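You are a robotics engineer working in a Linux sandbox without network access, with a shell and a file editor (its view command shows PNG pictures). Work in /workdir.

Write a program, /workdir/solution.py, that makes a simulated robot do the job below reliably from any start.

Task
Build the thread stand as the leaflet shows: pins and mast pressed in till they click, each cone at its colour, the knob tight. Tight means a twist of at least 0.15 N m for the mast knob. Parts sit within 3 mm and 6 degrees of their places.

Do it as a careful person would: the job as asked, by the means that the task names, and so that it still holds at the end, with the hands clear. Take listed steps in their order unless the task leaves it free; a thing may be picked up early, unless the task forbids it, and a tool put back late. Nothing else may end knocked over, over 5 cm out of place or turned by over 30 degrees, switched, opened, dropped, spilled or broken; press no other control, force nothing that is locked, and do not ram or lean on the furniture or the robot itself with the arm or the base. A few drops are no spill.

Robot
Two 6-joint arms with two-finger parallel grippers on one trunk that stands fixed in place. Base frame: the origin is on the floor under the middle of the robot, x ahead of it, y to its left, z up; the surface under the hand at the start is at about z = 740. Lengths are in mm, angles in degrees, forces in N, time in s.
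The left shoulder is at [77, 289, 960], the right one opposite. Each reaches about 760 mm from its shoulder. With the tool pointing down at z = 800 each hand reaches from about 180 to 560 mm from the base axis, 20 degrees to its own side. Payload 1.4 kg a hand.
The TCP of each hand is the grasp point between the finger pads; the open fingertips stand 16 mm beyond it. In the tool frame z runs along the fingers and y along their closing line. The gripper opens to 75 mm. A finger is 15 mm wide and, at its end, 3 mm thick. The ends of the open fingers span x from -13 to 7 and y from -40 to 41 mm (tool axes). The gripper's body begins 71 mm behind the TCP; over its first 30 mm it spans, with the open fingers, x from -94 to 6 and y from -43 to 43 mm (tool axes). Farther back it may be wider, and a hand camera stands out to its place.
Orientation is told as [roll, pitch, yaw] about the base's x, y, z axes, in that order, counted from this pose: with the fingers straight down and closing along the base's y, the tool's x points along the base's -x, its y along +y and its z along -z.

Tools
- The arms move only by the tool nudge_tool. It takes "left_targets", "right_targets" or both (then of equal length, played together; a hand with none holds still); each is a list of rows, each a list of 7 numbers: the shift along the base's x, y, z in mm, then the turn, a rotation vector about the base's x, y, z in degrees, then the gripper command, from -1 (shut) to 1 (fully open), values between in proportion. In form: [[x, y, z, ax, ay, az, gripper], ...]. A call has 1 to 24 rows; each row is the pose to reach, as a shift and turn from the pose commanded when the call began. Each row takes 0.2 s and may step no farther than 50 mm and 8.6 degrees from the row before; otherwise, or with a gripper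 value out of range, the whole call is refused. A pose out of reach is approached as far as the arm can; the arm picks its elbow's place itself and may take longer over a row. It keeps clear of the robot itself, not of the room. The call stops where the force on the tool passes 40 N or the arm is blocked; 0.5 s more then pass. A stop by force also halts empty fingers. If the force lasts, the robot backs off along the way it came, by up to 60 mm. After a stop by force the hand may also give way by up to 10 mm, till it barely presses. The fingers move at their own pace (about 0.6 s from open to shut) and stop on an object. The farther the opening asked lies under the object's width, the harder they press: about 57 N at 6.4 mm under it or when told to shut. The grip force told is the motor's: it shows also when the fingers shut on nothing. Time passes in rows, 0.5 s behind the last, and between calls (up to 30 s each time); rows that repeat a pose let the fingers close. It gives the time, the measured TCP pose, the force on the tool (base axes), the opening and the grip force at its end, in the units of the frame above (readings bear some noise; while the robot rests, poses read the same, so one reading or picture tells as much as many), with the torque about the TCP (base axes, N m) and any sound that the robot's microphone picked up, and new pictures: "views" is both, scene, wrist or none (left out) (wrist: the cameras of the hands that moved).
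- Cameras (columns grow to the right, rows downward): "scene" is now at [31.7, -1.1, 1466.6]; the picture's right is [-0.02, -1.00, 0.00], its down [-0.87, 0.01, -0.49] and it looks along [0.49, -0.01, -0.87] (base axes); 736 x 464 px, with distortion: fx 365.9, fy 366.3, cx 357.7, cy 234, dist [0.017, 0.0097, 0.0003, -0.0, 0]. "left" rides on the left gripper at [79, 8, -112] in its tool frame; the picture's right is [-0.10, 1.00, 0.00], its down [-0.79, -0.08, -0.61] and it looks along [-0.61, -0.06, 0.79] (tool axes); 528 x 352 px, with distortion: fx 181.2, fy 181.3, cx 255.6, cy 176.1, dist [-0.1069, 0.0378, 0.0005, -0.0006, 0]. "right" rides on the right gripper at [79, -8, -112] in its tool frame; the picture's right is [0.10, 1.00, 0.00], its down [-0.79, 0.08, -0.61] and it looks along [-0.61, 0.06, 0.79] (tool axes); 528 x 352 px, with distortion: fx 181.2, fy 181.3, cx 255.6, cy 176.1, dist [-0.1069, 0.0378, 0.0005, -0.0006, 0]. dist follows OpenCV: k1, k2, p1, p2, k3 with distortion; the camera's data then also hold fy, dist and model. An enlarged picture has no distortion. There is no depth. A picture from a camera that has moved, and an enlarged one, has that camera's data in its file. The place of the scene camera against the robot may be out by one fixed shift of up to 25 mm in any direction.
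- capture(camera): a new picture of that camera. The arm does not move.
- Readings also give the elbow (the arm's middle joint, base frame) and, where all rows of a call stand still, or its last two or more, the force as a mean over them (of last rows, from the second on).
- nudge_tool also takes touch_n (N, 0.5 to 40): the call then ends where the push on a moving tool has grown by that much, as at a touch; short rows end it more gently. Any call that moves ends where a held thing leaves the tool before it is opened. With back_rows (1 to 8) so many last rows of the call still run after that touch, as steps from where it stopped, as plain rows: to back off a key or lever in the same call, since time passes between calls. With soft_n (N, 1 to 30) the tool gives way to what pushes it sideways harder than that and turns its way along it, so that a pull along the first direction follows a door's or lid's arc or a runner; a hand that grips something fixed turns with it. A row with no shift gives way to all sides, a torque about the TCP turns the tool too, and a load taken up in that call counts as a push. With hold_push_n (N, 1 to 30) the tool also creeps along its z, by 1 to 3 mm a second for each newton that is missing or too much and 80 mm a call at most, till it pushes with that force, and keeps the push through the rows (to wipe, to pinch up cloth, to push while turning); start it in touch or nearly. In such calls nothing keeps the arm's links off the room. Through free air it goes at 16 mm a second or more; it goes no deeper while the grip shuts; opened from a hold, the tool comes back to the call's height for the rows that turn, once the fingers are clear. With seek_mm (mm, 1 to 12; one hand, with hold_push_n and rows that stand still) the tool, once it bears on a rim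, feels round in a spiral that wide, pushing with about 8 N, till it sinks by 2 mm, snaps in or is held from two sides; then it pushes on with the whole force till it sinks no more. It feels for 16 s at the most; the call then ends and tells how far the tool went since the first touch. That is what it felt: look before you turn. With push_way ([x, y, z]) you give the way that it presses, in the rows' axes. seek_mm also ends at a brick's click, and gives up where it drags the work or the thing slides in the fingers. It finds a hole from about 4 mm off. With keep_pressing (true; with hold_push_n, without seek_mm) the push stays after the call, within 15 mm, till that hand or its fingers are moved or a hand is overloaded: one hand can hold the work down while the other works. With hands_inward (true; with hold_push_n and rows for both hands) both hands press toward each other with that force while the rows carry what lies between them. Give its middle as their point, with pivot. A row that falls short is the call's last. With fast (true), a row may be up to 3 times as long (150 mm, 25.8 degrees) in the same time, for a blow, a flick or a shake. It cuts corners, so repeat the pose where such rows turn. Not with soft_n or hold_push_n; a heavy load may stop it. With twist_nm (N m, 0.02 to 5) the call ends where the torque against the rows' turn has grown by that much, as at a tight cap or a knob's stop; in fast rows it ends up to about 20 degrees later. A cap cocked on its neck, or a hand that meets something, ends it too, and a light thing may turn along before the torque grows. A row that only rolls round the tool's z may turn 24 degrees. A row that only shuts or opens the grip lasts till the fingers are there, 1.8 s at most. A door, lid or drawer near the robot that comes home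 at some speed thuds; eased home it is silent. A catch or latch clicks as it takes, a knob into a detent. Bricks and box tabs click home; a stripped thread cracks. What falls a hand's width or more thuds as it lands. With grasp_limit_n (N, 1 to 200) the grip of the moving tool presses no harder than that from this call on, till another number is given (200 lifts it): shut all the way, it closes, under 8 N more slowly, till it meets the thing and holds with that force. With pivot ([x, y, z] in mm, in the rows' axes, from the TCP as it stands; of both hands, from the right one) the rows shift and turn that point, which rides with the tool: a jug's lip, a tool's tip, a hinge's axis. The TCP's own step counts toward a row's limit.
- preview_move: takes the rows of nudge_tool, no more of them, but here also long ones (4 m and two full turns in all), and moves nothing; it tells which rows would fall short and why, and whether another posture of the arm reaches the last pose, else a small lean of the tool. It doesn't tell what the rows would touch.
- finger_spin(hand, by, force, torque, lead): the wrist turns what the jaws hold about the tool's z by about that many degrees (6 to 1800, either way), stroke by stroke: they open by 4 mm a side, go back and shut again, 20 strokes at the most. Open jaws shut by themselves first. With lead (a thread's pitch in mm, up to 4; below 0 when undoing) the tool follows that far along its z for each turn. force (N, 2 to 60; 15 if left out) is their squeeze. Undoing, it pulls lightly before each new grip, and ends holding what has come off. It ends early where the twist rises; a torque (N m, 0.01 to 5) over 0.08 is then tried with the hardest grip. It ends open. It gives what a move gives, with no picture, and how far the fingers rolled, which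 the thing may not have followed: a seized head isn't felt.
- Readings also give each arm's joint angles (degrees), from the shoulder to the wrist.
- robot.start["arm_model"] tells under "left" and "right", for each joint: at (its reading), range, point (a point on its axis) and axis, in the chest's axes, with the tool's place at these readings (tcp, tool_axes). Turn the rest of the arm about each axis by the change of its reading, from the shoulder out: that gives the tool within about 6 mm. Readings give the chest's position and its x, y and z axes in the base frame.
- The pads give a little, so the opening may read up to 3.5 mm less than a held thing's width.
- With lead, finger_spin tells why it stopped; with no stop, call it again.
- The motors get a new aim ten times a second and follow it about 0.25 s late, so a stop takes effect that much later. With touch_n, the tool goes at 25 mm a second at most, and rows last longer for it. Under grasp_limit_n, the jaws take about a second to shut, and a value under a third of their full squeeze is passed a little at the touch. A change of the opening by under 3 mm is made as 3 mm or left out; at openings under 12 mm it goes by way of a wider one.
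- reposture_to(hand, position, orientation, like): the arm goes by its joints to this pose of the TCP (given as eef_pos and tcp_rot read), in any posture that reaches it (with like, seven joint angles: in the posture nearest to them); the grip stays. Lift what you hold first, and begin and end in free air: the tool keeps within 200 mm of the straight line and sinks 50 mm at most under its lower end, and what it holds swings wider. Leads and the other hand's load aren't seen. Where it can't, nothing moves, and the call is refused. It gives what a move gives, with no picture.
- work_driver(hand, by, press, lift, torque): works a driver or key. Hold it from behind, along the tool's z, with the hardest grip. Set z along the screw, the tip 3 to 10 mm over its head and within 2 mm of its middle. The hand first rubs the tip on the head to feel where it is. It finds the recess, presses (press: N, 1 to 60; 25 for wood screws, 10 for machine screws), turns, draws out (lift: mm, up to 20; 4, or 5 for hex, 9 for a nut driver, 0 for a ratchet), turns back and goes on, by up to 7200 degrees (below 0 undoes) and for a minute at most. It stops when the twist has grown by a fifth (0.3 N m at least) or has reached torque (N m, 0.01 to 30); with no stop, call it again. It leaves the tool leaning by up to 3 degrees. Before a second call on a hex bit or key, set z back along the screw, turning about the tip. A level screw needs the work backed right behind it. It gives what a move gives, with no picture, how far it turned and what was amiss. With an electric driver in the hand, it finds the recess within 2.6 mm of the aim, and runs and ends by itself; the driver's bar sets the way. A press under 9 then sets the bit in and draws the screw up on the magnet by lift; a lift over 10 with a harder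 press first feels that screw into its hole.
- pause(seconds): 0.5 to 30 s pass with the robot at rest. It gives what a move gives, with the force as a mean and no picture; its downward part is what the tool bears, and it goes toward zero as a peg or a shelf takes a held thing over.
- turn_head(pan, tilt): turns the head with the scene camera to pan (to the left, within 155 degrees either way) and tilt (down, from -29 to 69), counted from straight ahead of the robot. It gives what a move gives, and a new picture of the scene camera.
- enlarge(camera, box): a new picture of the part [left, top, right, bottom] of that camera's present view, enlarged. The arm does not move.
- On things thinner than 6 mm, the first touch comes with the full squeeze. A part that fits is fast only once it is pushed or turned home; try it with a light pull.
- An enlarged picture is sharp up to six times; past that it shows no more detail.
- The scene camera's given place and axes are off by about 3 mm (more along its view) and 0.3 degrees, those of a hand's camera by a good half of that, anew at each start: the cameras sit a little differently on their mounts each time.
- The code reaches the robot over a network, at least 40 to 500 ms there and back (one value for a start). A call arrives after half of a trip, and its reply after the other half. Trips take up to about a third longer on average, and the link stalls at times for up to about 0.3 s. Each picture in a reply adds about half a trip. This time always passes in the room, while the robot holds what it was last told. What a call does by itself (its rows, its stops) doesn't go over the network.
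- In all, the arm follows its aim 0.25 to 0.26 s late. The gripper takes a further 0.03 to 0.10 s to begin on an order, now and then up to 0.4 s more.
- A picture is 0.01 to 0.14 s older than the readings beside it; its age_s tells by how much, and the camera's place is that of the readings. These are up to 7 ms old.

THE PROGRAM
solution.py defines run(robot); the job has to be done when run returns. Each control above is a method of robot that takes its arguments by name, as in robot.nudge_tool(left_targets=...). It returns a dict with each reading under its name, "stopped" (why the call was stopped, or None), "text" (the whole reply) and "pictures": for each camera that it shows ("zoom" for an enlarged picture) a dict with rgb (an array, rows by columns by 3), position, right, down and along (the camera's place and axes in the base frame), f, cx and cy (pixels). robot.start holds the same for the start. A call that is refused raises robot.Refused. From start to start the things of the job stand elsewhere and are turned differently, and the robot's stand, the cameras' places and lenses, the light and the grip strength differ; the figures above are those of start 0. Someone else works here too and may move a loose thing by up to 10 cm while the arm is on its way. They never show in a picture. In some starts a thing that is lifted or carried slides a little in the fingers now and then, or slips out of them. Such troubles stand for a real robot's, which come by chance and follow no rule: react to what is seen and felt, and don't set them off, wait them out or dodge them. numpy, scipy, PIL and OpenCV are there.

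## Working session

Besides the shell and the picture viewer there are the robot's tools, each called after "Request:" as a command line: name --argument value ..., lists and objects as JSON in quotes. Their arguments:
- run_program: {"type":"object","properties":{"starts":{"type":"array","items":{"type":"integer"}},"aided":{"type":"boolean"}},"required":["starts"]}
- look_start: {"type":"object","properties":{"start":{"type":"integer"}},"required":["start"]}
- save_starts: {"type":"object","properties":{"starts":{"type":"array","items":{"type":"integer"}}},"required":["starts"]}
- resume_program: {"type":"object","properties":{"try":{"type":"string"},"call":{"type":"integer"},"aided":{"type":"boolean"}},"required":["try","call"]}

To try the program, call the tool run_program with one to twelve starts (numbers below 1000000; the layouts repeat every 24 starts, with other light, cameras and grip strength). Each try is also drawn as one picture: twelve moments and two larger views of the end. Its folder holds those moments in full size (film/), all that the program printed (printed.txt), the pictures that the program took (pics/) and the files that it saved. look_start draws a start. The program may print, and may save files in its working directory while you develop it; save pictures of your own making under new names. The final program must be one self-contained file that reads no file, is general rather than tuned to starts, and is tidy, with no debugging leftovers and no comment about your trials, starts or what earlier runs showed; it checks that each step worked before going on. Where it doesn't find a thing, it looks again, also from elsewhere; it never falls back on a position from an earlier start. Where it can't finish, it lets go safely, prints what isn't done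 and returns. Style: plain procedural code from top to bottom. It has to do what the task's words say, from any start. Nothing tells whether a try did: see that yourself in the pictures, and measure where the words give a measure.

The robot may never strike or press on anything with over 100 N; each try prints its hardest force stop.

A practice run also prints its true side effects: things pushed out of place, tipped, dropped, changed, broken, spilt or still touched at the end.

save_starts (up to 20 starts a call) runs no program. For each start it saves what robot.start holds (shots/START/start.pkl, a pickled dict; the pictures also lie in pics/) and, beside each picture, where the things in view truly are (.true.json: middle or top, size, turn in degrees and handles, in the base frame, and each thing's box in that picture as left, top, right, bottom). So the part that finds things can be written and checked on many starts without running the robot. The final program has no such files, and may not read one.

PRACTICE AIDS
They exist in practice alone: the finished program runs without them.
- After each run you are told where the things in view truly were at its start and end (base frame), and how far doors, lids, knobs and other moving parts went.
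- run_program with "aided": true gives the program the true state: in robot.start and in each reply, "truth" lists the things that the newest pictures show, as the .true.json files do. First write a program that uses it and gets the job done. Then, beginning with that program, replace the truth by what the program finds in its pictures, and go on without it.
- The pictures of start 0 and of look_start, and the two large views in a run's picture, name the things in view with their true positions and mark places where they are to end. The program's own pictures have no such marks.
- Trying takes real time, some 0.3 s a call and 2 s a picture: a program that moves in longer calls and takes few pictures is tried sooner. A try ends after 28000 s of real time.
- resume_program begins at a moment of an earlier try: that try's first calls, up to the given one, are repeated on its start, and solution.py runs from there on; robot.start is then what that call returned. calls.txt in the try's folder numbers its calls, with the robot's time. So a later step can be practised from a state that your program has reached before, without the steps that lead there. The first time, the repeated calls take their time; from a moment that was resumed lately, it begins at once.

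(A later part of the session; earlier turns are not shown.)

```bash
cd /workdir/dev/src; cat 70_plan.py 85_survey.py
```

```text
# ---------------------------------------------------------------- planning

# Points of the pads (x and z in the tool's axes), from their middle to the corners of their tip.
PADS = ((-2.5, 2), (-2.5, 7), (-2.5, 11), (1.5, 12.7), (-6, 12.7))

# Where a thing may be taken: how far along its y, how high, from which side, and what that costs.
HOLDS = {
    'pin': ((0, 60, 0, 0), (0, 48, 0, .5), (0, 70, 0, .5)),
    'disc': ((0, 2.4, 0, 0), (0, 3.6, 0, 1), (0, 4.8, 0, 3)),
    'holder': ((0, 14, 0, 0), (0, 21, 0, 1)),
    'cone': ((0, 50, 0, 0), (0, 38, 0, 1), (0, 64, 0, .5), (0, 22, 0, 3)),
    'mast': tuple((0, z, yaw, cost) for z, cost in ((110, 0), (80, .5), (138, .5)) for yaw in (0, 90)),
    'bar': tuple((y, 4, 90, abs(y) / 40) for y in (-120, -90, -60, -30, 0)),
    'knob': ((0, 11.5, 0, 0),),
}
PAD_COSTS = {'disc': (0, 0, 0, 1.5, 1.5), 'holder': (0, 0, .7, 3, 3), 'bar': (0, 0, 1, 4, 4), 'knob': (0, 0, .5, 2, 2)}
LOW_THINGS = ('mat', 'cleats', 'base', 'pedestal', 'disc')
SPARE = 7.
CORNERWISE = 24.
HOP = 6.


@functools.cache
def grasps(kind):
    """All ways to hold a thing: the tool's poses in the thing's axes, the widths and the costs.

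    The hand's camera should see the knob from the side.  A holder that lies may also be taken by its ends.
    """
    poses, widths, costs = [], [], []
    form, low, high, a, b = next(piece for piece in SHAPES[kind] if piece[2] > HOLDS[kind][0][1])
    tilts = np.arange(-60, 61, 5.) if kind in ('disc', 'bar') else np.arange(-150, 160, 7.5)
    skews = (0, -CORNERWISE, CORNERWISE) if kind == 'bar' else (0,)
    for (y, z, yaw, cost), tilt, skew in itertools.product(HOLDS[kind], tilts, skews):
        for (x, depth), extra in zip(PADS, PAD_COSTS.get(kind, (0, .7, 2, 5, 5))):
            axes = turn([0, skew, 0]) @ leaning(yaw, tilt)
            poses.append(([0, y, z] - axes @ [x, 0, depth], axes))
            widths.append(2 * (np.interp(z - 8, (low, high), (a, b)) if form == 'round' else a if yaw else b))
            costs.append(cost + extra + 8 * bool(skew) + 6 * (kind == 'knob' and tilt < 0))
    for side, (x, depth) in itertools.product((-90, 90), PADS[:3]) if kind == 'holder' else ():
        axes = turn([side, 0, 0])
        poses.append((height_of(kind) / 2 * UP - axes @ [x, 0, depth], axes))
        widths.append(height_of(kind))
        costs.append(2 + depth / 10)
    return stacked(poses), np.array(widths), np.array(costs)


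def twins(kind, pose):
    """The poses that look like a pose."""
    turns = np.array([about_z(yaw) for yaw in range(0, 360, 15 if is_round(kind) else 180)])
    return compose(pose, (np.zeros((len(turns), 3)), turns))


def way_out(thing, pose):
    """How far a thing has to be lifted from a pose till it is free."""
    holes = np.array([on_base(0, y)[0] for y in PIN_HOLES])
    if thing['kind'] in STEEL and pose[1][2, 2] > .9:
        top = DECK if ground(pose[0]) == DECK else MAT + height_of('rack' if thing['kind'] == 'pin' else 'block')
        return top - pose[0][2]
    if np.linalg.norm((holes - pose[0])[:, :2], axis=1).min() < SHAPES[thing['kind']][0][3] + 3:
        return PIN_TOP - pose[0][2]
    return max(0., on_base(0, 0, height_of('mast') - SOCKET)[0][2] - pose[0][2]) if pose[0][2] > PIN_TOP else 0.


def grasp_costs(hand, thing, pose, last=False, choices=None):
    """What each grasp costs with the thing at a pose, and the tool's pose for it.

    At their last place, discs and holders may slide down the last bit of their pin by themselves,
    while pins and the mast need the hand's camera to look down at their foot, past the cones.
    """
    poses, widths = choices or grasps(thing['kind'])[:2]
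    drop = last * {'disc': 8., 'holder': 4.}.get(thing['kind'], 0.)
    places, axes = twins(thing['kind'], pose)
    tools = compose((places[:, None], axes[:, None]), poses)
    costs = np.full(tools[0].shape[:2], np.inf)
    margin = reach_margin(hand, tools)
    able = (margin > 0) & (tools[1][..., 2, 2] < -.2) & (np.abs(tools[1][..., 2, 1]) < .55)
    able &= compose(tools, ((-2, 0, 15), EYE3))[0][..., 2] + drop > ground(pose[0], 20) - 12 * (ground(pose[0]) < DECK)
    chosen = tools[0][able], tools[1][able]
    if able.any():
        margin = np.minimum(margin[able], reach_margin(hand, raised(chosen, way_out(thing, pose) + 15)))
        points, radii = arm_points(hand, chosen, np.broadcast_to(widths + 2 * SPARE, able.shape)[able])
        points[..., 2] += drop
        others = standing_things([thing])
        wary = radii + np.minimum(np.linalg.norm(points[0] - points[0, 0], axis=1) / 15, 6) * (radii > 0)
        floor = np.minimum((points[..., 2] - wary).min(1) - TABLE, 10)
        floor = np.minimum(floor, gaps(points, wary, [t for t in others if t['kind'] in LOW_THINGS], 10.))
        able[able] = keep = (floor > -.3) & (margin > 0)
        points, floor, margin = points[keep], floor[keep], margin[keep]
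    if able.any():
        tall, chosen = [t for t in others if t['kind'] not in LOW_THINGS], (tools[0][able], tools[1][able])
        gap = gaps(points, radii, tall, 25.)
        own = gaps(points, radii, [dict(thing, pose=raised(pose, drop))], 4.)
        angles, steep = joints_for(hand, chosen)[0], np.degrees(np.arccos(-chosen[1][:, 2, 2]))
        cost = 5 * np.exp(-margin / 10) + 3 * np.exp(-floor / 1.5) + 12 * np.exp(-gap / 4) + 2 * np.exp(-gap / 12)
        cost += ((angles[:, 4] - 90) / 50) ** 2 + (angles[:, 5] / 100) ** 2 + ((steep - 25) / 35) ** 2
        cost += (np.maximum(angles[:, 0], 0) / 62) ** 4
        if last and thing['kind'] in STEEL:
            eyes, looks = compose(chosen, S[hand]['mount'])
            sights = np.linspace(pose[0] + 25 * UP, eyes + 25 * UP, 30, axis=1)
            cost += 6 * np.exp(-np.maximum(gaps(sights, np.zeros(30), tall, 25.), 0) / 6) * (thing['kind'] == 'mast')
            cost += (np.maximum(looks[:, 2, 2], 0) / .13) ** 2
        costs[able] = np.where((gap > 0) & (own > 2), cost, np.inf)
    best, each = costs.argmin(0), np.arange(len(widths))
    return costs[best, each], (tools[0][best, each], tools[1][best, each])


def free_places(thing, lying):
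    """Places where a thing can be put down, to be taken anew or by the other hand."""
    kind, others = thing['kind'], standing_things([thing])
    if kind in STEEL and not lying:
        holes = [on_base(0, y, 4 - SOCKET) for y in PIN_HOLES * (kind == 'pin')]
        return [hole for hole in holes if not any(length(hole[0] - t['pose'][0]) < 15 for t in others)]
    spots = np.array([on_base(x, y, MAT - DECK)[0] for x in range(-220, 1, 12) for y in range(-216, 217, 12)])
    far = np.max([np.linalg.norm((spots - shoulder(hand))[:, :2], axis=1) for hand in HANDS], 0)
    places = []
    rests = [rest for rest in RESTS[kind] if rest not in (STANDING, HEADSTAND)]
    for yaw, rest in itertools.product(range(0, 360, 30), rests) if lying else [(0, STANDING)]:
        axes = S['base'][1] @ about_z(yaw) @ turn(rest)
        hulls = hull_of(dict(kind=kind, pose=resting_pose(kind, axes, np.zeros(3)))) + spots[:, None]
        room = gaps(hulls, np.zeros(hulls.shape[1]), [t for t in others if t['kind'] != 'mat'], 45.)
        worth = np.where((room > 12) & on_mat(hulls, 25 if lying else 8).all(1), room - far / 10, -np.inf)
        for _ in range(2 if lying else 4):
            if np.isfinite(worth.max()):
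                best = spots[worth.argmax()]
                places.append(resting_pose(kind, axes, best))
                worth[np.linalg.norm(spots - best, axis=1) < 90] = -np.inf
    return places


def plan(thing, goal, limit=np.inf):
    """The first move of the cheapest way to bring a thing to its goal, if that costs less than the limit.

    Grasps like those that have failed with the thing cost more, so that the next try differs.
    """
    kind = thing['kind']
    (spots, turns), widths, extras = grasps(kind)
    extras = np.array([extras, extras], float)
    for side, k in thing['failures']:
        apart = np.linalg.norm(spots - spots[k], axis=1) / 20 + np.linalg.norm(turns - turns[k], axis=(1, 2)) / .4
        extras[side] += 4 * np.exp(-apart)
    places = [thing['pose'], goal]
    tables = [[grasp_costs(hand, thing, thing['pose']) for hand in HANDS],
              [grasp_costs(hand, thing, goal, True) for hand in HANDS]]
    best = None
    for stage in range(2 + (kind not in ('disc', 'bar'))):
        least = sum(min(costs.min() for costs, _ in table) for table in tables[:2])
        if least + (HOP, 2 * HOP + 3, 2 * HOP + 6)[stage] >= limit:
            break
        for place in free_places(thing, stage == 2) if stage else ():
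            places.append(place)
            tables.append([grasp_costs(hand, thing, place) for hand in HANDS])
        costs = np.array([[costs for costs, _ in table] for table in tables]) + extras / 2
        moves = costs[:, None] + costs + HOP
        rest = np.where(np.arange(len(places)) == 1, 0, np.inf)
        for _ in range(3):
            rest = np.minimum(rest, (moves.min((2, 3)) + rest).min(1))
        totals = moves[0] + rest[:, None, None]
        to, side, k = np.unravel_index(totals.argmin(), totals.shape)
        if totals.min() < limit:
            limit = totals.min()
            take, give = ((tables[at][side][1][0][k], tables[at][side][1][1][k]) for at in (0, to))
            best = dict(cost=limit, thing=thing, hand=HANDS[side], choice=(side, k), width=widths[k], take=take,
                        give=give, origin=thing['pose'], place=places[to], last=to == 1)
    return best


# ---------------------------------------------------------------- keeping track of the parts

def find(view, thing, first=False):
    """Searches a view for a thing; steel parts are likelier to stand than to lie."""
    kind = thing['kind']
    lift = PEDESTAL if kind in ('disc', 'bar') and not thing['handled'] else 0.
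    score = search(view, thing, (STANDING,), lift) if kind in STEEL else 0.
    if score < SURE and not (first and kind in STEEL):
        standing = thing['pose']
        lying = search(view, thing, RESTS[kind][kind in STEEL:], lift)
        thing['pose'], score = (thing['pose'], lying) if lying >= score else (standing, score)
    note('found', thing, view, score)  #DEV
    return score


def inspect(thing):
    """Checks a thing's pose in a close-up of the head camera, and makes it exact.

    A part that was felt to go home counts as there unless it shows elsewhere.
    """
    view = close_up('scene', hull_of(thing), 40)
    steady = thing['kind'] in STEEL and is_upright(thing)
    before = thing['pose']  #DEV
    score, share = score_fit(view, thing, np.ones(6) if steady else resting_spread(thing, 2.), 3.5)
    note('say', 'inspect', tint_of(thing), score, share, difference(thing['pose'], before), thing['home'])  #DEV
    note('view', 'inspect', view, [thing])  #DEV
    if thing['home']:
        score = max(score, share + .15, .6)
    if score < SURE or tint_of(thing) == 'mirror':
        pose, again = thing['pose'], find(view, thing)
        if again < score + .1 * (score < SURE):
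            thing['pose'] = pose
        else:
            score, thing['home'] = again, thing['home'] and length(thing['pose'][0] - pose[0]) < 6
    thing.update(exact=True, score=score, seen=None)
    if score < .5:
        thing['pose'] = None


def take_overview():
    """A picture of the whole work place, with a map of what it tells for or against a part having come to each pixel.

    A part changes the picture wherever it comes to rest, except perhaps where one was taken from at first.
    """
    for hand in HANDS:
        park(hand)
    view = close_up('scene', [on_base(x, y, -20)[0] for x in (-300, 230) for y in (-480, 480)], 0)
    balance(view)
    now = cv2.GaussianBlur(view['image'], (0, 0), 1)
    first = S.setdefault('backdrop', now)
    changed = np.linalg.norm(now - first, axis=2) > .015 + .05 * np.linalg.norm(now + first, axis=2)
    view['news'] = np.where(changed, .15, -.35 * S['vacant']).astype(np.float32)
    S['overview'] = view
    return view


def survey(kind):
    """Brings the poses of all loose things up to date, and those of one kind of part exactly."""
    view = take_overview()
    loose = [thing for thing in S['fixed'] + S['parts'] if thing['kind'] in RESTS and not thing['done']]
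    for thing in loose:
        if thing['kind'] == kind and thing['pose'] is not None and not thing['exact']:
            inspect(thing)
        if thing['pose'] is not None and thing['seen'] and (evidence(view, thing) or 0) < .7 * thing['seen'] - .05:
            note('say', 'lost', tint_of(thing), thing['seen'], evidence(view, thing))  #DEV
            thing['pose'] = None
    for thing in loose:
        if thing['pose'] is None:
            score = find(enlarged('scene') if thing['kind'] == 'leaflet' else view, thing, thing['kind'] != kind)
            thing.update(score=score, exact=False)
            if thing['kind'] == kind and thing['pose'] is not None:
                inspect(thing)
    for thing in loose:
        thing['seen'] = thing['pose'] and evidence(view, thing)
    note('view', 'survey', view, loose)  #DEV


def lookout(hand, spot):
    """A pose from which a hand's camera sees a spot well clear of the fingers."""
    eye, axes = S[hand]['mount']
    ray = unit(axes @ [0, -.5, 1])
    poses = []
    for tilt, height in itertools.product(range(-15, 41, 5), (990, 1030, 1070)):
        turned = leaning(heading(spot - shoulder(hand)), tilt)
        sight = turned @ ray
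        poses.append((spot + sight * (height - spot[2]) / sight[2] - turned @ eye, turned))
    return within_reach(hand, max(poses, key=lambda pose: min(reach_margin(hand, pose), 25) + 30 * -(pose[1] @ ray)[2]))


def hunt(thing):
    """Looks for a thing with the hand cameras, first where something like it was seen or where it left the hand."""
    spots = [on_base(x, y, MAT - DECK)[0] for y in (-130, -390, 130, 390) for x in (110, -50, -200)]
    if thing['last_seen'] is not None:
        spots.sort(key=lambda spot: length(spot - thing['last_seen']))
    if thing['pose'] is not None:
        spots.insert(0, middle_of(thing))
    for spot in spots:
        hand = min(HANDS, key=lambda side: length(spot - shoulder(side)))
        park(other(hand))
        travel(hand, lookout(hand, spot))
        locate(hand)
        if find(close_up(hand, spot, 110), thing) > .52:
            view = close_up(hand, hull_of(thing), 40)
            found = find(view, thing) > .6
            note('view', 'hunt', view, [thing])  #DEV
            if found:
                thing.update(score=1., exact=True, seen=None)
                return
    thing['pose'] = None
```

```bash
cd /workdir/dev/src; cat 80_handling.py
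```

```text
# ---------------------------------------------------------------- taking and putting

SQUEEZE = {'pin': 200, 'mast': 200, 'bar': 30, 'disc': 8, 'holder': 15, 'cone': 15, 'knob': 20}
AIM = {'pin': .9, 'disc': .9, 'mast': .7, 'bar': .8, 'knob': .6}
STIFFNESS = np.array([300., 430., 260., 20., 20., 20.])  # of the joints, in N m a radian

# Where a part is offered to its hole or pin, try after try: so far away from the shoulder, and to the left.
OFFERS = ((0, 0), (0, 0), (1.5, 0), (-1.5, 0), (0, 1.3), (0, -1.3), (2.8, 0), (-2.8, 0))


def within_reach(hand, pose, pull=0., margin=0.):
    """The pose drawn toward the shoulder by pull; to be in reach by a margin it is drawn further or tilted outward."""
    inward = unit((shoulder(hand) - pose[0]) * [1, 1, 0])
    pulls, tilts = (grid.ravel() for grid in np.meshgrid(np.arange(0, 200, 2.), np.arange(21)))
    turns = np.array([turn(2 * k * np.cross(UP, inward)) for k in range(21)])
    poses = pose[0] + (pull + pulls[:, None]) * inward, turns[tilts] @ pose[1]
    best = np.argmin(pulls + 4 * tilts - 100 * np.minimum(reach_margin(hand, poses), margin))
    return poses[0][best], poses[1][best]


def is_near(a, b, shift, angle):
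    step = difference(a, b)
    return length(step[:3]) < shift and length(step[3:]) < angle


def route(hand, corners):
    """Poses from corner to corner, along straight lines of the joints."""
    path = corners[:1]
    for start, end in zip(corners, corners[1:]):
        a, b, step = joints_for(hand, start)[0], joints_for(hand, end)[0], difference(end, start)
        count = 1 + int(max(length(step[:3]) / 32, length(step[3:]) / 6, np.abs(b - a).max() / 9))
        path += [true_of(hand, forward(hand, a + (b - a) * (k + 1) / count)) for k in range(count)]
    return path


def clear_way(hand, goal, margin):
    """The lowest way to a pose that keeps the arm and its load clear of things, with its corners well in reach."""
    start, best = tool(hand), (-np.inf, None)
    ways = ((885, 0), (930, 0), (930, 60), (970, 0), (970, 70), (1020, 0), (1020, 90), (1070, 40), (1070, 140), (1120, 80))
    for level, pull in ((0, 0),) * is_near(start, goal, 20, 12) + ways:
        corners = [within_reach(hand, raised(end, level - end[0][2]), pull, margin)
                   for end in (start, goal) if level > end[0][2]]
        path = route(hand, [start, *corners, goal])
        poses = stacked(path)
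        points, radii = bulk(hand, poses)
        gap = np.minimum(gaps(points, radii, standing_things(), 30.), (points[..., 2] - radii).min(1) - TABLE)
        needed = [gap[k] - 2 + .2 * np.linalg.norm(poses[0] - poses[0][k], axis=1) for k in (0, -1)]
        slack = (gap - np.minimum(np.minimum(*needed), 25)).min()
        if slack > best[0] + 1:
            best = (slack, path[1:])
        if slack >= 0:
            break
    note('travel', hand, level, pull, best[0], len(best[1]))  #DEV
    return best[1]


def travel(hand, goal):
    """Goes to a pose in free air; where the arm falls short on the way, it goes on from there."""
    anchor(hand)
    for margin in (10, 20, 35):
        stopped = move(hand, *clear_way(hand, goal, margin), rest=2)
        if stopped:
            raise Trouble(f'the {hand} hand was stopped on its way: {stopped}')
        anchor(hand)
        if is_near(tool(hand), goal, 25, 12):
            return
        note('say', 'FELL SHORT', difference(goal, tool(hand)))  #DEV
    raise Trouble(f'the {hand} hand does not get to its place')


def park(hand):
    """Takes a hand to its side, out of the head camera's sight and of the other hand's way."""
    pose = np.array([215., -515. * side_of(hand), 1005.]), leaning(-50 * side_of(hand), 0)
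    if length(tool(hand)[0] - pose[0]) > 40:
        travel(hand, pose)


def calibrate(hand):
    """Looks at the base in three postures, to learn the errors of an arm's readings."""
    fingers = []
    for x, y, z, yaw, tilt in ((-170, -50, 200, 0, 15), (-130, 10, 140, -25, 30), (-120, -110, 130, 25, 35)):
        place = on_base(x, y * side_of(hand), z)[0]
        travel(hand, within_reach(hand, (place, leaning(heading(place - shoulder(hand)) + yaw * side_of(hand), tilt))))
        find_mount(hand, fingers)
        view = locate(hand)
        if hand not in S['grey'] and view['located']:
            balance(view)
    if hand not in S['grey']:
        raise Trouble(f'the {hand} camera does not find the base')
    park(hand)


def lower(hand, goal, point=(0, 0, 0), touch=9.):
    """Takes a point of the tool gently down as for a pose; returns how much is left, and whether it touched."""
    goal = shifted(tool(hand), miss_of(hand, goal, point))
    for _ in range(4):
        before = tool(hand)[0][2]
        stopped = move(hand, goal, shift=5., touch_n=touch)
        left = -miss_of(hand, goal, point)[2]
        if not stopped or left < 1.5 or before - tool(hand)[0][2] < 1.5 or S[hand]['lost']:
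            break
    return left, bool(stopped)


def lift(hand, height, pace=16.):
    """Takes the tool straight up, as far as its reach allows; returns why it stopped."""
    return move(hand, *[within_reach(hand, raised(tool(hand), share * height)) for share in (.3, .6, 1)], shift=pace, rest=0)


def holds_something(hand):
    thing = S[hand]['holds']
    return thing is not None and not S[hand]['lost'] and thing['width'] - 6 < opening(hand) < thing['width'] + 5


def check_hold(hand):
    if not holds_something(hand):
        raise Trouble(f'the {S[hand]["holds"]["kind"]} is not between the fingers')


def depth_play(view, point, spread):
    """The play of a camera that is unsure only of how far away a point is."""
    ray = unit(point - view['pose'][0])
    return .01 * EYE3 + spread ** 2 * np.outer(ray, ray)


def ways_to_slip(thing, place, axes):
    """How a thing may have moved in the fingers of a tool: groups of poses, each with shifts to try, the likelier first.

    From the hand a slide of a pin or the mast looks like a swivel; but these swivel far only when they are bumped.
    """
    pose, pads, still = thing['pose'], place + 7 * axes[:, 2], np.zeros((1, 3))

    def swivelled(count, pace):
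        return [compose((pads, turn(k * pace * axes[:, 1])), shifted(pose, -pads)) for k in range(-count, count + 1)]

    if thing['kind'] not in STEEL:
        slides = np.array([(x, 0, z) for x in range(-14, 15, 2) for z in range(-14, 15, 2)]) @ axes.T
        return [(swivelled(8, min(7.5, 160 / size_of(thing['kind']))), slides)]
    pace = 80 / length(pose[0] - pads)
    groups = [[shifted(pose, slide * pose[1][:, 2]) for slide in np.arange(-33, 20, 1.5)], swivelled(32, pace)]
    return [(starts, still) for starts in (swivelled(2, pace), *groups[::-1 if thing['bumped'] else 1])]


def measure_held(hand, loaded=False):
    """Finds how a thing lies in the fingers, where it may have slid and swivelled; returns whether it was seen.

    The hand's camera cannot well tell how far away it is, so the head's camera looks too.
    """
    thing = S[hand]['holds']
    located = locate(hand, loaded)['located']
    frame = tool(hand)
    thing['pose'] = pose = held_pose(hand)
    hull = np.vstack([hull_of(thing), point_of(thing, -25 * (thing['kind'] in STEEL))])
    hull = hull[np.linalg.norm(hull - pose[0], axis=1) < 95]
    views = [close_up(hand, hull, 16)]
    plays = [depth_play(views[0], pose[0], 2.)]
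    if located and not loaded:
        views.append(head_view(hull, 30))
        plays.append(.4 * EYE3)
    note('before', 'held', thing, views)  #DEV
    fits = []
    for starts, slides in ways_to_slip(thing, *frame):
        share = refit(thing, views, plays, starts, slides, (2, 1, 2, .7, 3, .7), frame)
        fits.append((share, thing['pose']))
        thing['pose'] = pose
        if share > .75:
            break
    share, thing['pose'] = max(fits, key=lambda fit: fit[0])
    note('after', 'held', thing, views, share, hand)  #DEV
    note('say', 'groups', [round(fit[0], 2) for fit in fits]) if len(fits) > 1 else None  #DEV
    thing['in_hand'] = compose(inverse(frame), thing['pose'])
    return share >= FAIR


def gauge(hand):
    """The true pose of a held thing that may bear on something, which bends the arm more than its readings tell."""
    arm, thing = S[hand], S[hand]['holds']
    unloaded = arm['errors'], arm['doubt'], thing['in_hand']
    if thing['kind'] in STEEL:
        locate(hand, True)
    else:
        measure_held(hand, True)
    pose = held_pose(hand)
    note('look', hand, thing)  #DEV
    arm['errors'], arm['doubt'], thing['in_hand'] = unloaded
    return pose


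def fingertips(pose, width=0.):
    """The height of the fingers' lowest point at a pose."""
    return (np.vstack(finger_points(width)) @ pose[1][2]).min() + pose[0][2]


def height_over(thing, pose):
    """How far the tool has to rise from a grasp till its fingers are well above the thing."""
    return max(hull_of(thing)[:, 2].max() - fingertips(pose) + 10, 28.)


def leanings(thing):
    """Poses of a fallen thing that look alike to the head camera: it may lean or lie on something."""
    middle, size = middle_of(thing), size_of(thing['kind'])
    ray = unit(S['overview']['pose'][0] - middle)
    across = unit(np.cross(ray, thing['pose'][1][:, 1 if thing['kind'] == 'bar' else 2]))
    pace = min(250 / size, 10)
    turns = [turn(pace * (pitch * across + .8 * yaw * UP)) for pitch in range(-int(20 / pace), int(20 / pace) + 1)
             for yaw in (-1, 0, 1)]
    return [compose((middle + rise * ray, turned), shifted(thing['pose'], -middle))
            for rise in np.arange(0, min(size / 2, 36), 7.) for turned in turns]


def has_fallen(thing):
    return abs(thing['pose'][1][2, 2]) < .9 or (thing['kind'] == 'bar' and thing['handled'])


def sight(hand, thing):
    """Makes a thing's pose exact in a close-up of a hand's camera."""
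    depth = 3. if locate(hand)['located'] else 1.
    view, middle = close_up(hand, hull_of(thing), 18), middle_of(thing)
    starts, lean = (leanings(thing), 4.) if has_fallen(thing) else ([thing['pose']], 1.5)
    slides = np.array(list(itertools.product(np.arange(-9, 9.1, 1.5), repeat=2))) @ view['pose'][1][:, :2].T
    note('before', 'take', thing, [view])  #DEV
    share = refit(thing, [view], [depth_play(view, middle, depth)], starts, slides, (2.5, 2.5, 1.5, lean, lean, 3))
    note('after', 'take', thing, [view], share, hand)  #DEV
    if share < FAIR:
        thing['missed_at'] = middle
        raise Trouble(f'the {thing["kind"]} is not where it was')


def take(step):
    """Takes a thing as planned and lifts it free."""
    hand, thing = step['hand'], step['thing']
    kind, planned = thing['kind'], compose(inverse(step['take']), thing['pose'])
    rise = height_over(thing, step['take'])
    S[hand].update(grip=grip_for(step['width'] + 2 * SPARE), lost=False)
    travel(hand, within_reach(hand, raised(step['take'], rise + 20 * has_fallen(thing))))
    sight(hand, thing)
    grasp = compose(thing['pose'], inverse(planned))
    settle(hand, within_reach(hand, raised(grasp, rise - 5)), 2.)
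    left, touched = lower(hand, grasp)
    if left > 5 or is_hindered():
        raise Trouble(f'the hand met something on its way down to the {kind}')
    settle(hand, raised(grasp, left + 1.5) if touched else grasp, 1.2)
    set_opening(hand, 0, grasp_limit_n=SQUEEZE[kind])
    slip = difference(compose(inverse(tool(hand)), thing['pose']), planned) * [1, 0, 1, 0, 1, 0]
    if not thing['handled']:
        S['vacant'] *= cv2.erode(uncovered(S['overview'], [thing]), np.ones((5, 5)))
    thing.update(in_hand=displaced(planned, slip), width=step['width'], home=False, handled=True, bumped=False)
    if kind == 'mast' and abs(opening(hand) + 1 - thing['width']) > 2:  # It lay on another side than it seemed to.
        thing.update(in_hand=compose(thing['in_hand'], (np.zeros(3), about_z(90))), width=24 - thing['width'])
    step['origin'], S[hand]['holds'] = thing['pose'], thing
    note('state', hand, 'shut', grasp)  #DEV
    check_hold(hand)
    stopped = move(hand, raised(tool(hand), way_out(thing, thing['pose']) + 4), shift=8., rest=0)
    if stopped or lift(hand, 22):
        raise Trouble(f'the {kind} did not come up with the fingers')


def release(hand):
    """Opens the fingers and takes them up."""
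    thing = S[hand]['holds']
    set_opening(hand, min(opening(hand), thing['width'] + 5) + 2 * SPARE - 1, grasp_limit_n=200)
    S[hand]['holds'] = None
    lift(hand, height_over(thing, tool(hand)) + (0 if thing['kind'] in STEEL else way_out(thing, thing['pose']) / 2))


def press(hand, seat):
    """Pushes a held pin or mast down from its seat's pose, harder and harder, till it clicks.

    The soft joints give way to the push, so each is commanded further by as much as it will give.
    """
    angles = joints_for(hand, seat)[0]
    give = np.degrees(np.degrees(-joint_slopes(hand, angles, S[hand]['holds']['in_hand'][0])[2]) / 1000 / STIFFNESS)
    for force in range(2, 60, 6):
        stopped = 'snap' in S['heard'] or drive(hand, [angles + force * give], rest=2)['stopped']
        note('press', hand, force, seat, give)  #DEV
        if stopped or tool(hand)[0][2] < seat[0][2] - 11:
            break
    drive(hand, [angles + 3 * give], rest=2)
    note('press', hand, 'eased', seat, give)  #DEV
    return 'snap' in S['heard']


def dip(hand, mouth):
    """Lines the held thing up over its hole or pin and dips it in; returns whether it went in.

    The shoulder dips it in alone, as the other joints would stick and jerk.
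    """
    thing = S[hand]['holds']
    kind, foot = thing['kind'], thing['in_hand'][0]
    way = joint_slopes(hand, read_angles(hand), foot)[:, 1]
    along = way / way[2]
    settle(hand, shifted(mouth, 3.5 * along), AIM.get(kind, 1.3), foot, along)
    command, depth = joints(hand, S[hand]['command'])[0], 4.5 - miss_of(hand, mouth, foot)[2]
    ahead = command[1] - read_angles(hand)[1]
    steps = np.linspace(.4, 1, 3) * (JOINT_PLAY[1] - ahead - depth / way[2])
    drive(hand, [command + [0, step, 0, 0, 0, 0] for step in steps])
    note('say', 'dipped', miss_of(hand, mouth, foot), S['reading'][hand + '_force'])  #DEV
    if kind != 'knob':
        move(hand, shifted(tool(hand), miss_of(hand, raised(mouth, -8), foot)), shift=2.)
    check_hold(hand)
    place, axes = gauge(hand)
    miss = compose(mouth, thing['in_hand'])[0] - place
    note('say', 'dip', miss, 'read', miss_of(hand, mouth, foot), 'tilt', np.degrees(np.arccos(min(axes[2, 2], 1))), S['reading'][hand + '_force'])  #DEV
    if kind == 'knob':
        return miss[2] > 1.5 and length(miss[:2]) < 2.2 and axes[2, 2] > .985
    level = axes[2, 2] > (.9 if kind == 'disc' and length(miss[:2]) < 4 else .985)
    if kind in STEEL and level and miss[2] < -1.5 and S['reading'][hand + '_force'][2] > 8:
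        # Its foot already stands beside the hole, so it lies farther along the camera's line of sight.
        ray = foot - S[hand]['mount'][0]
        thing['in_hand'] = shifted(thing['in_hand'], ray * miss[2] / (tool(hand)[1] @ ray)[2])
        note('say', 'foot is lower', miss[2])  #DEV
    return (miss[2] > 4 and level) or 'snap' in S['heard']


def set_down(hand, goal, entry, last):
    """Lowers the held thing, over its pin or into its hole if it has one; returns whether it got there."""
    thing = S[hand]['holds']
    kind, foot, seat = thing['kind'], thing['in_hand'][0], compose(goal, thing['in_hand'])[0][2]
    S['heard'] = ''
    if not entry or kind == 'cone':
        settle(hand, raised(goal, entry + 5), 1.5, foot)
    elif not dip(hand, raised(goal, entry)):
        return False
    if kind in STEEL and entry:
        if entry > SOCKET + 1:
            lower(hand, raised(goal, 2), foot, 6.)
        return not last or press(hand, goal)
    if kind == 'knob' and last:
        return True
    if kind == 'bar' and last:
        lower(hand, raised(goal, -1), foot, 6.)
        above = gauge(hand)[0][2] - seat
        note('say', 'bar above its seat', above)  #DEV
        return above < 2.3
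    if kind == 'cone' and last:
        if lower(hand, raised(goal, 6), foot)[0] > 5:
            return False
        locate(hand)
        settle(hand, raised(goal, 3), .6, foot)
        note('state', hand, 'lowered', goal)  #DEV
        return True
    threaded = entry and kind in ('disc', 'holder')
    left, _ = lower(hand, raised(goal, max(0., seat + 1.5 - fingertips(goal, opening(hand))) if threaded else 0.), foot)
    note('state', hand, 'lowered', goal)  #DEV
    return left < (entry - 15 if threaded else 8)


def aim(step):
    """The tool's pose that has the held thing at its place, however it lies in the fingers by now."""
    hand, thing, (place, axes) = step['hand'], step['thing'], step['place']
    now = step['give'][1] @ thing['in_hand'][1]
    if is_round(thing['kind']):
        axes = swing(now[:, 2], axes[:, 2]) @ now
    else:
        axes = max(twins(thing['kind'], (place, axes))[1], key=lambda twin: (twin * now).sum())
    pose = compose((place, axes), inverse(thing['in_hand']))
    if not is_near(pose, step['give'], 8, 10):
        hold = stacked([inverse(thing['in_hand'])]), np.array([thing['width']])
        costs, tools = grasp_costs(hand, thing, step['place'], step['last'], hold)
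        note('say', 'replan', difference(pose, step['give']), costs)  #DEV
        if not np.isfinite(costs[0]):
            raise Trouble(f'the {thing["kind"]} lies badly in the fingers')
        pose = step['give'] = tools[0][0], tools[1][0]
    return pose


def hover(step, height):
    """Brings the held thing over its place and measures it there; returns whether it was seen."""
    hand = step['hand']
    for _ in range(3):
        goal = aim(step)
        travel(hand, within_reach(hand, raised(goal, height)))
        check_hold(hand)
        seen = measure_held(hand)
        if is_near(aim(step), goal, 12, 12):
            return seen
    raise Trouble(f'the {step["thing"]["kind"]} does not stay put in the fingers')


def put(step):
    """Brings the held thing to its place and lets it go."""
    hand, thing = step['hand'], step['thing']
    entry, unseen = way_out(thing, step['place']), 0
    for ahead, aside in OFFERS if entry else OFFERS[:2]:
        unseen += not hover(step, entry + 20)
        if unseen > 1:
            break
        goal = shifted(aim(step), about_z(heading(step['place'][0] - shoulder(hand))) @ [ahead, aside, 0])
        note('say', 'offer', ahead, aside)  #DEV
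        if move(hand, raised(goal, entry + 7), shift=8., rest=2):
            raise Trouble(f'the {thing["kind"]} met something or slipped')
        locate(hand)
        if set_down(hand, goal, entry, step['last']):
            check_hold(hand)
            felt = step['last'] and thing['kind'] not in ('cone', 'knob')
            thing.update(pose=step['place'], last_seen=step['place'][0], home=felt or 'snap' in S['heard'],
                         placings=thing['placings'] + step['last'])
            release(hand)
            return
        check_hold(hand)
        thing['bumped'] = True
        lift(hand, goal[0][2] + entry + 20 - tool(hand)[0][2], 8.)
    raise Trouble(f'the {thing["kind"]} does not go into its place')


def let_go(hand):
    """Opens the fingers where they are and takes them up."""
    width = opening(hand) if S[hand]['holds'] is None else S[hand]['holds']['width']
    S[hand]['holds'] = None
    set_opening(hand, max(width, opening(hand)) + 2 * SPARE, grasp_limit_n=200)
    lift(hand, 60)


def lay_down(hand):
    """Lowers the held thing to a free spot of the mat, just as it lies in the fingers."""
    thing = S[hand]['holds']
    spots = [place for place, _ in free_places(dict(thing, kind='disc'), False)]
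    spot = min(spots, key=lambda place: length(place - shoulder(hand)), default=tool(hand)[0])
    axes = leaning(heading(spot - shoulder(hand)), 20)
    hull = hull_of(dict(thing, pose=held_pose(hand, (np.zeros(3), axes))))
    low = min(hull[:, 2].min(), fingertips((np.zeros(3), axes)))
    goal = np.r_[(spot - hull.mean(0))[:2], ground(spot) + 1 - low], axes
    travel(hand, within_reach(hand, raised(goal, 40)))
    lower(hand, within_reach(hand, goal))
    thing['pose'] = held_pose(hand)


def recover(step):
    """After something went wrong, puts down what the hand still holds and leaves the hand in free air."""
    hand, thing = step['hand'], step['thing']
    thing.update(failures=thing['failures'] + [step['choice']], last_seen=tool(hand)[0])
    places = [step['origin']]
    if holds_something(hand) and thing['kind'] != 'bar':
        places += [place for lying in range(1 + (thing['kind'] != 'disc')) for place in free_places(thing, lying)]
    tries = 0
    for place in places:
        way = dict(step, give=step['take'], place=place, last=False)
        with contextlib.suppress(Trouble, S['robot'].Refused):
            if holds_something(hand) and tries < 3:
                aim(way)
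                tries += 1
                note('say', 'putting back', place[0] - S['base'][0])  #DEV
                put(way)
                return
    with contextlib.suppress(Trouble, S['robot'].Refused):
        if holds_something(hand):
            note('say', 'laying down')  #DEV
            lay_down(hand)
    let_go(hand)
```

```bash
cd /workdir/dev/src; cat 88_knob.py 90_job.py
```

```text
# ---------------------------------------------------------------- the guide bar and the knob

KNOB_SEAT, KNOB_THREAD, KNOB_WIDTH = 156.3, 5.5, 25.
KNOB_CLEAR = 45.  # the opening at which the fingers pass round the knob
TIGHT = .3  # N m, twice what is asked


def part(kind):
    return next(thing for thing in S['parts'] if thing['kind'] == kind)


def bar_seat():
    return on_base(0, 0, KNOB_SEAT - height_of('bar'))


def bar_turn():
    """How far the head camera sees the guide bar turned from its place, as the play on the mast allows."""
    bar, (place, axes) = part('bar'), bar_seat()
    view = close_up('scene', hull_of(bar), 30)
    starts = [(place, about_z(yaw) @ axes) for yaw in range(-12, 13, 2)]
    share = refit(bar, [view], (), starts, np.zeros((1, 3)), (1, 1, .2, .3, .3, 1.5))
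    yaw = wrapped(heading(bar['pose'][1][:, 0]) - heading(axes[:, 0]), 180)
    note('say', 'bar turn', yaw, share, bar['pose'][0] - place)  #DEV
    note('view', 'bar', view, [bar])  #DEV
    if share < FAIR:
        raise Trouble('the guide bar is not in its place')
    return yaw


def straighten_bar(limit):
    """If the guide bar is turned by more than a limit, pushes its nearer end in line."""
    yaw = bar_turn()
    if abs(yaw) < limit:
        return
    spot, ahead = on_base(-9, 110 * np.sign(yaw), KNOB_SEAT - 5)[0], S['base'][1][:, 0]
    ways = []
    for hand, swerve, tilt in itertools.product(HANDS, range(-40, 41, 10), (30, 40, 50)):
        axes = leaning(heading(ahead) + swerve, tilt)
        poses = [(spot - axes @ [-9, 0, 16] - back * ahead + up * UP, axes) for back, up in ((30, 35), (30, 0), (0, 0))]
        ways.append((min(reach_margin(hand, stacked(poses)).min(), 25) - abs(swerve) / 4 - tilt / 5, hand, poses))
    _, hand, (above, behind, pushed) = max(ways, key=lambda way: way[0])
    S[hand]['grip'] = grip_for(2)
    travel(hand, above)
    locate(hand)
    settle(hand, behind, 1.5)
    locate(hand)
    move(hand, pushed, shift=3., rest=2)
    note('state', hand, 'pushed the bar', pushed)  #DEV
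    move(hand, behind, above, shift=10.)
    park(hand)
    bar_turn()  #DEV


def longest_stroke():
    """The hand that can best turn the seated knob, and the tool's poses along a clockwise stroke.

    A tilted hand has the lowest corner of its pads at the foot of the knob's rim, so that they bear on all of it.
    """
    turns = np.array([about_z(yaw) for yaw in range(360, -360, -6)])
    seats = (np.tile(on_base(0, 0, KNOB_SEAT)[0], (len(turns), 1)), turns)
    best = (-np.inf, None, None)
    for hand, tilt in itertools.product(HANDS, range(0, 46, 5)):
        axes = leaning(0, tilt)
        poses = compose(seats, ([-7 * np.cos(np.radians(2 * tilt)), 0, 6.5] - axes @ [5, 0, 16], axes))
        free = np.minimum(reach_margin(hand, poses), reach_margin(hand, raised(poses, 30))) > 10
        if free.any():
            points, radii = arm_points(hand, (poses[0][free], poses[1][free]), np.full(free.sum(), KNOB_CLEAR))
            free[free] = gaps(points, radii, S['fixed'], 20.) > 15
        first, last = max(np.flatnonzero(np.diff(np.r_[0, free, 0])).reshape(-1, 2), key=np.ptp, default=(0, 0))
        spare = max(0, last - first - 26) // 2
        first, last = first + spare, last - spare
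        if 6 * (last - first) - tilt > best[0] and last - first > 4:
            best = (6 * (last - first) - tilt, hand, [(poses[0][k], poses[1][k]) for k in range(first, last)])
    if best[1] is None:
        raise Trouble('no hand can turn the knob')
    return best[1:]


def nearest_of(hand, stroke):
    return int(np.argmin([length(difference(tool(hand), pose)[3:]) for pose in stroke]))


def go_over_knob(hand, stroke, height):
    """Brings the open hand over the knob, and learns its errors at both ends of a stroke."""
    S[hand]['grip'] = grip_for(KNOB_CLEAR)
    for end in (stroke[-1], stroke[0]):
        travel(hand, raised(end, height + 28))
        locate(hand)


def leave_knob(hand):
    set_opening(hand, KNOB_CLEAR, grasp_limit_n=200)
    lift(hand, 30, 10.)
    park(hand)


def grip_knob(hand, stroke, force):
    """Goes back over the knob to the start of a stroke and shuts the fingers; returns whether they hold the knob."""
    for _ in range(2):
        set_opening(hand, KNOB_CLEAR)
        move(hand, *[raised(pose, 18) for pose in stroke[nearest_of(hand, stroke)::-1]], shift=12., rest=2)
        locate(hand)
        settle(hand, raised(stroke[0], 15), 2.)
        left, touched = lower(hand, stroke[0])
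        if left < 5:
            settle(hand, raised(stroke[0], left + 1.5) if touched else stroke[0], 1.2)
            set_opening(hand, 0, grasp_limit_n=force)
            note('state', hand, 'shut', stroke[0])  #DEV
            if abs(opening(hand) - KNOB_WIDTH) < 4:
                return True
    return False


def twist(hand):
    return S['reading'][hand + '_ft_torque'][2]


def tighten(hand, stroke, friction):
    """Grips the knob anew and turns it on in small steps; returns whether it came tight within that stroke."""
    for pose in rows_to(stroke[0], stroke[-1], angle=3.1) if grip_knob(hand, stroke, 45) else ():
        drive(hand, [joints_for(hand, pose)[0]])
        note('state', hand, f'tighten {friction}', pose)  #DEV
        if twist(hand) - friction > TIGHT or abs(opening(hand) - KNOB_WIDTH) > 4:
            return abs(opening(hand) - KNOB_WIDTH) <= 4
    return False


def screw(height):
    """Screws the knob down from a height, stroke by stroke; returns whether it came tight in two grips running.

    The poses of a stroke lie 6 degrees apart, and the thread's pitch is 1 mm.
    """
    hand, seated = longest_stroke()
    go_over_knob(hand, seated, height)
    frictions, tight = [], False
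    for _ in range(int(60 * (height + 2) / (len(seated) - 1)) + 4):
        stroke = [raised(pose, max(height, 0) - k / 40) for k, pose in enumerate(seated)]
        if not grip_knob(hand, stroke, 30):
            break
        stopped = move(hand, *stroke[1:], twist_nm=.2)
        height -= nearest_of(hand, stroke) / 60
        note('state', hand, f'stroke {height:.1f}', stroke[nearest_of(hand, stroke)])  #DEV
        friction = max(np.median(frictions or [.1]), 0)
        if stopped or height < -1.2 or (height < 1 and twist(hand) - friction > .15):
            tight = tighten(hand, stroke[:6], friction) and tighten(hand, stroke[:5], friction)
        elif height > 1:
            frictions.append(twist(hand))
        if tight:
            break
    leave_knob(hand)
    return tight


def slacken():
    """Undoes the seated knob by part of a turn, which frees the guide bar."""
    hand, seated = longest_stroke()
    stroke = seated[:13][::-1]
    go_over_knob(hand, stroke, 0.)
    if grip_knob(hand, stroke, 60):
        move(hand, *stroke[1:])
        note('state', hand, 'slackened', stroke[-1])  #DEV
    leave_knob(hand)


def knob_height():
    """How far above its seat the head camera sees the knob; None if it is not on the mast."""
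    knob, view = part('knob'), close_up('scene', on_base(0, 0, KNOB_SEAT + 12)[0], 50)
    best = (.62, None)
    for height in (0, 2, 4, 6):
        knob['pose'] = on_base(0, 0, KNOB_SEAT + height)
        score, _ = score_fit(view, knob, (.3, 1, 2, .3, .3, .1), 2.5)
        if score > best[0]:
            best = (score, knob['pose'][0][2] - DECK - KNOB_SEAT)
    note('say', 'knob height', *best)  #DEV
    knob['pose'] = None if best[1] is None else on_base(0, 0, KNOB_SEAT + best[1])
    return best[1]


# ---------------------------------------------------------------- the job

def is_known(thing):
    """Whether a thing is surely found; after a fruitless hunt a fair find has to do."""
    return thing['pose'] is not None and (thing['score'] > SURE or thing['home'] or thing['hunts'] > 0)


def is_astray(thing):
    """Whether a thing is not seen since it left the hand, or is seen just where the hand's camera has missed it."""
    if not is_known(thing):
        return thing['handled']
    return thing['missed_at'] is not None and length(middle_of(thing) - thing['missed_at']) < 12


def is_at(thing, goal):
    """Whether a thing is at a goal: pins and mast count only once they have clicked.

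    Only a cone has so much play on its pin that it can sit badly; it is set down anew unless it is well centred.
    """
    if not is_known(thing) or not is_upright(thing) or (thing['kind'] in STEEL and not thing['home']):
        return False
    miss = thing['pose'][0] - goal[0]
    limit = {'cone': 2.3 + .15 * thing['placings'], 'bar': 3.5, 'knob': 3.5}.get(thing['kind'], 8)
    return length(miss[:2]) < limit and abs(miss[2]) < 7


def choose(parts, goals):
    """The cheapest next move; strays on the base go first, and goals that are listed first are preferred."""
    strays = [thing for thing in parts if ground(middle_of(thing)) == DECK]
    best, limit = None, np.inf
    for group in (strays, parts):
        for rank, (colour, goal) in enumerate(goals):
            for thing in sorted(group, key=lambda thing: not is_upright(thing)):
                if thing.get('colour') == colour and (colour or rank == 0 or best is None):
                    step = plan(thing, goal, limit - 1.5 * rank)
                    if step is not None:
                        best, limit = step, step['cost'] + 1.5 * rank
        if best is not None:
            break
    return best


def assemble(kind, goals):
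    """Brings parts of a kind to their goals, each of which is a colour (or None) and a pose."""
    for thing in S['parts']:
        if thing['kind'] == kind and thing['done']:
            thing.update(done=False, exact=False, seen=None)
    for _ in range(5 * len(goals) + 8):
        survey(kind)
        parts = [thing for thing in S['parts'] if thing['kind'] == kind]
        for thing, (colour, goal) in itertools.product(parts, goals):
            if not thing['done'] and thing.get('colour') == colour and is_at(thing, goal):
                note('say', 'DONE', tint_of(thing), thing['pose'][0] - goal[0])  #DEV
                thing.update(done=True, pose=goal)
                goals = [entry for entry in goals if entry[1] is not goal]
        if not goals:
            return
        parts = [thing for thing in parts if not thing['done']]
        astray = [thing for thing in parts if is_astray(thing) and not thing['hunts']]
        step = None if astray else choose([thing for thing in parts if is_known(thing)], goals)
        if step is None:
            thing = min(astray or parts, key=lambda thing: (is_known(thing), thing['hunts']))
            thing['hunts'] += 1
            if thing['hunts'] > 2:
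                raise Trouble(f'a {kind} is out of reach' if is_known(thing) else f'a {kind} is not to be found')
            note('say', 'HUNT', tint_of(thing))  #DEV
            hunt(thing)
            continue
        note('plan', step)  #DEV
        try:
            take(step)
            put(step)
        except (Trouble, S['robot'].Refused) as trouble:
            note('say', 'TROUBLE', trouble)  #DEV
            recover(step)
        step['thing'].update(exact=False, seen=None, hunts=0)
    raise Trouble(f'a {kind} is not in its place')


def begin(robot):
    S.clear()
    S.update(robot=robot, reading=robot.start, fixed=[], parts=[], grey={}, heard='', vacant=1.)
    S['robot'] = Spy(robot)  #DEV
    start_arms()
    body = [dict(kind='chest', pose=((shoulder('left') + shoulder('right')) / 2 - [32, 0, 180], EYE3))]
    body += [dict(kind='shoulder', pose=(shoulder(hand) - 100 * UP, EYE3)) for hand in HANDS]
    S['fixed'] += body
    for hand in HANDS:
        place, axes = tool(hand)
        move(hand, (np.r_[place[0] - 20, place[1], 1005], axes))
        park(hand)
    find_base()
    S['fixed'] += [dict(kind=kind) for kind in FIXTURES]
    S['parts'] = [dict(kind='cone', colour=colour) for colour in COLOURS]
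    S['parts'] += [dict(kind=kind) for kind in ['knob', 'bar'] + ['disc'] * 4 + ['mast'] + ['pin'] * 4 + ['holder'] * 4]
    for thing in S['fixed'][-3:] + S['parts']:
        thing.update(pose=None, exact=False, seen=None, score=0., last_seen=None, missed_at=None,
                     handled=False, home=False, done=False, failures=[], hunts=0, placings=0)
    survey(None)
    S['fixed'] += [dict(kind='pedestal', pose=raised(thing['pose'], -PEDESTAL))
                   for thing in S['parts'] if thing['kind'] == 'disc' and thing['pose'] is not None]
    for hand in HANDS:
        calibrate(hand)
    for piece in body:
        piece['pose'] = shifted(piece['pose'], np.mean([S[hand]['errors'][6:9] for hand in HANDS], 0))


def fasten_knob():
    """Sets the knob on the mast and screws it tight over a guide bar that is in line."""
    height = None
    for _ in range(5):
        if height is None:
            assemble('knob', [(None, on_base(0, 0, KNOB_SEAT + KNOB_THREAD))])
            height = KNOB_THREAD
        straighten_bar(2.5)
        tight = screw(height)
        height = knob_height()
        if height is not None and height < 2:
            if abs(bar_turn()) > 4.5:
                slacken()
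            elif tight:
                return
    raise Trouble('the knob does not come tight over a straight guide bar')


def check_cones():
    """Looks once more at the cones, which cover the other parts."""
    for thing in S['parts']:
        if thing['kind'] == 'cone':
            place = thing['pose'][0]
            inspect(thing)
            if not is_known(thing) or not is_upright(thing) or length(thing['pose'][0] - place) > 3:
                raise Trouble(f'the {thing["colour"]} cone is no longer in its place')


def run(robot):
    left = ['pins', 'felt discs', 'holders', 'cones', 'mast', 'guide bar', 'knob', 'last check']
    try:
        begin(robot)
        holes = [on_base(0, y) for y in PIN_HOLES]
        felts = [raised(hole, height_of('disc')) for hole in holes]
        cones = list(zip(S['labels'], felts))[::-1]
        for kind, goals in (('pin', [(None, raised(hole, -SOCKET)) for hole in holes]),
                            ('disc', [(None, hole) for hole in holes[::-1]]),
                            ('holder', [(None, felt) for felt in felts]),
                            ('cone', cones),
                            ('mast', [(None, on_base(0, 0, -SOCKET))]),
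                            ('bar', [(None, bar_seat())])):
            if kind in ('mast', 'bar'):
                assemble('cone', cones)  # A cone that has moved can be set right only before the bar is on.
            assemble(kind, goals)
            left.pop(0)
        fasten_knob()
        left.pop(0)
        check_cones()
        print('The thread stand is built.')
    except (Trouble, robot.Refused) as trouble:
        for hand in HANDS:
            with contextlib.suppress(Trouble, robot.Refused):
                if S[hand]['holds'] is not None:
                    let_go(hand)
                park(hand)
        print(f'Stopped: {trouble}. Not done: {", ".join(left)}.')
        note('say', 'STOPPED', trouble, left)  #DEV
```

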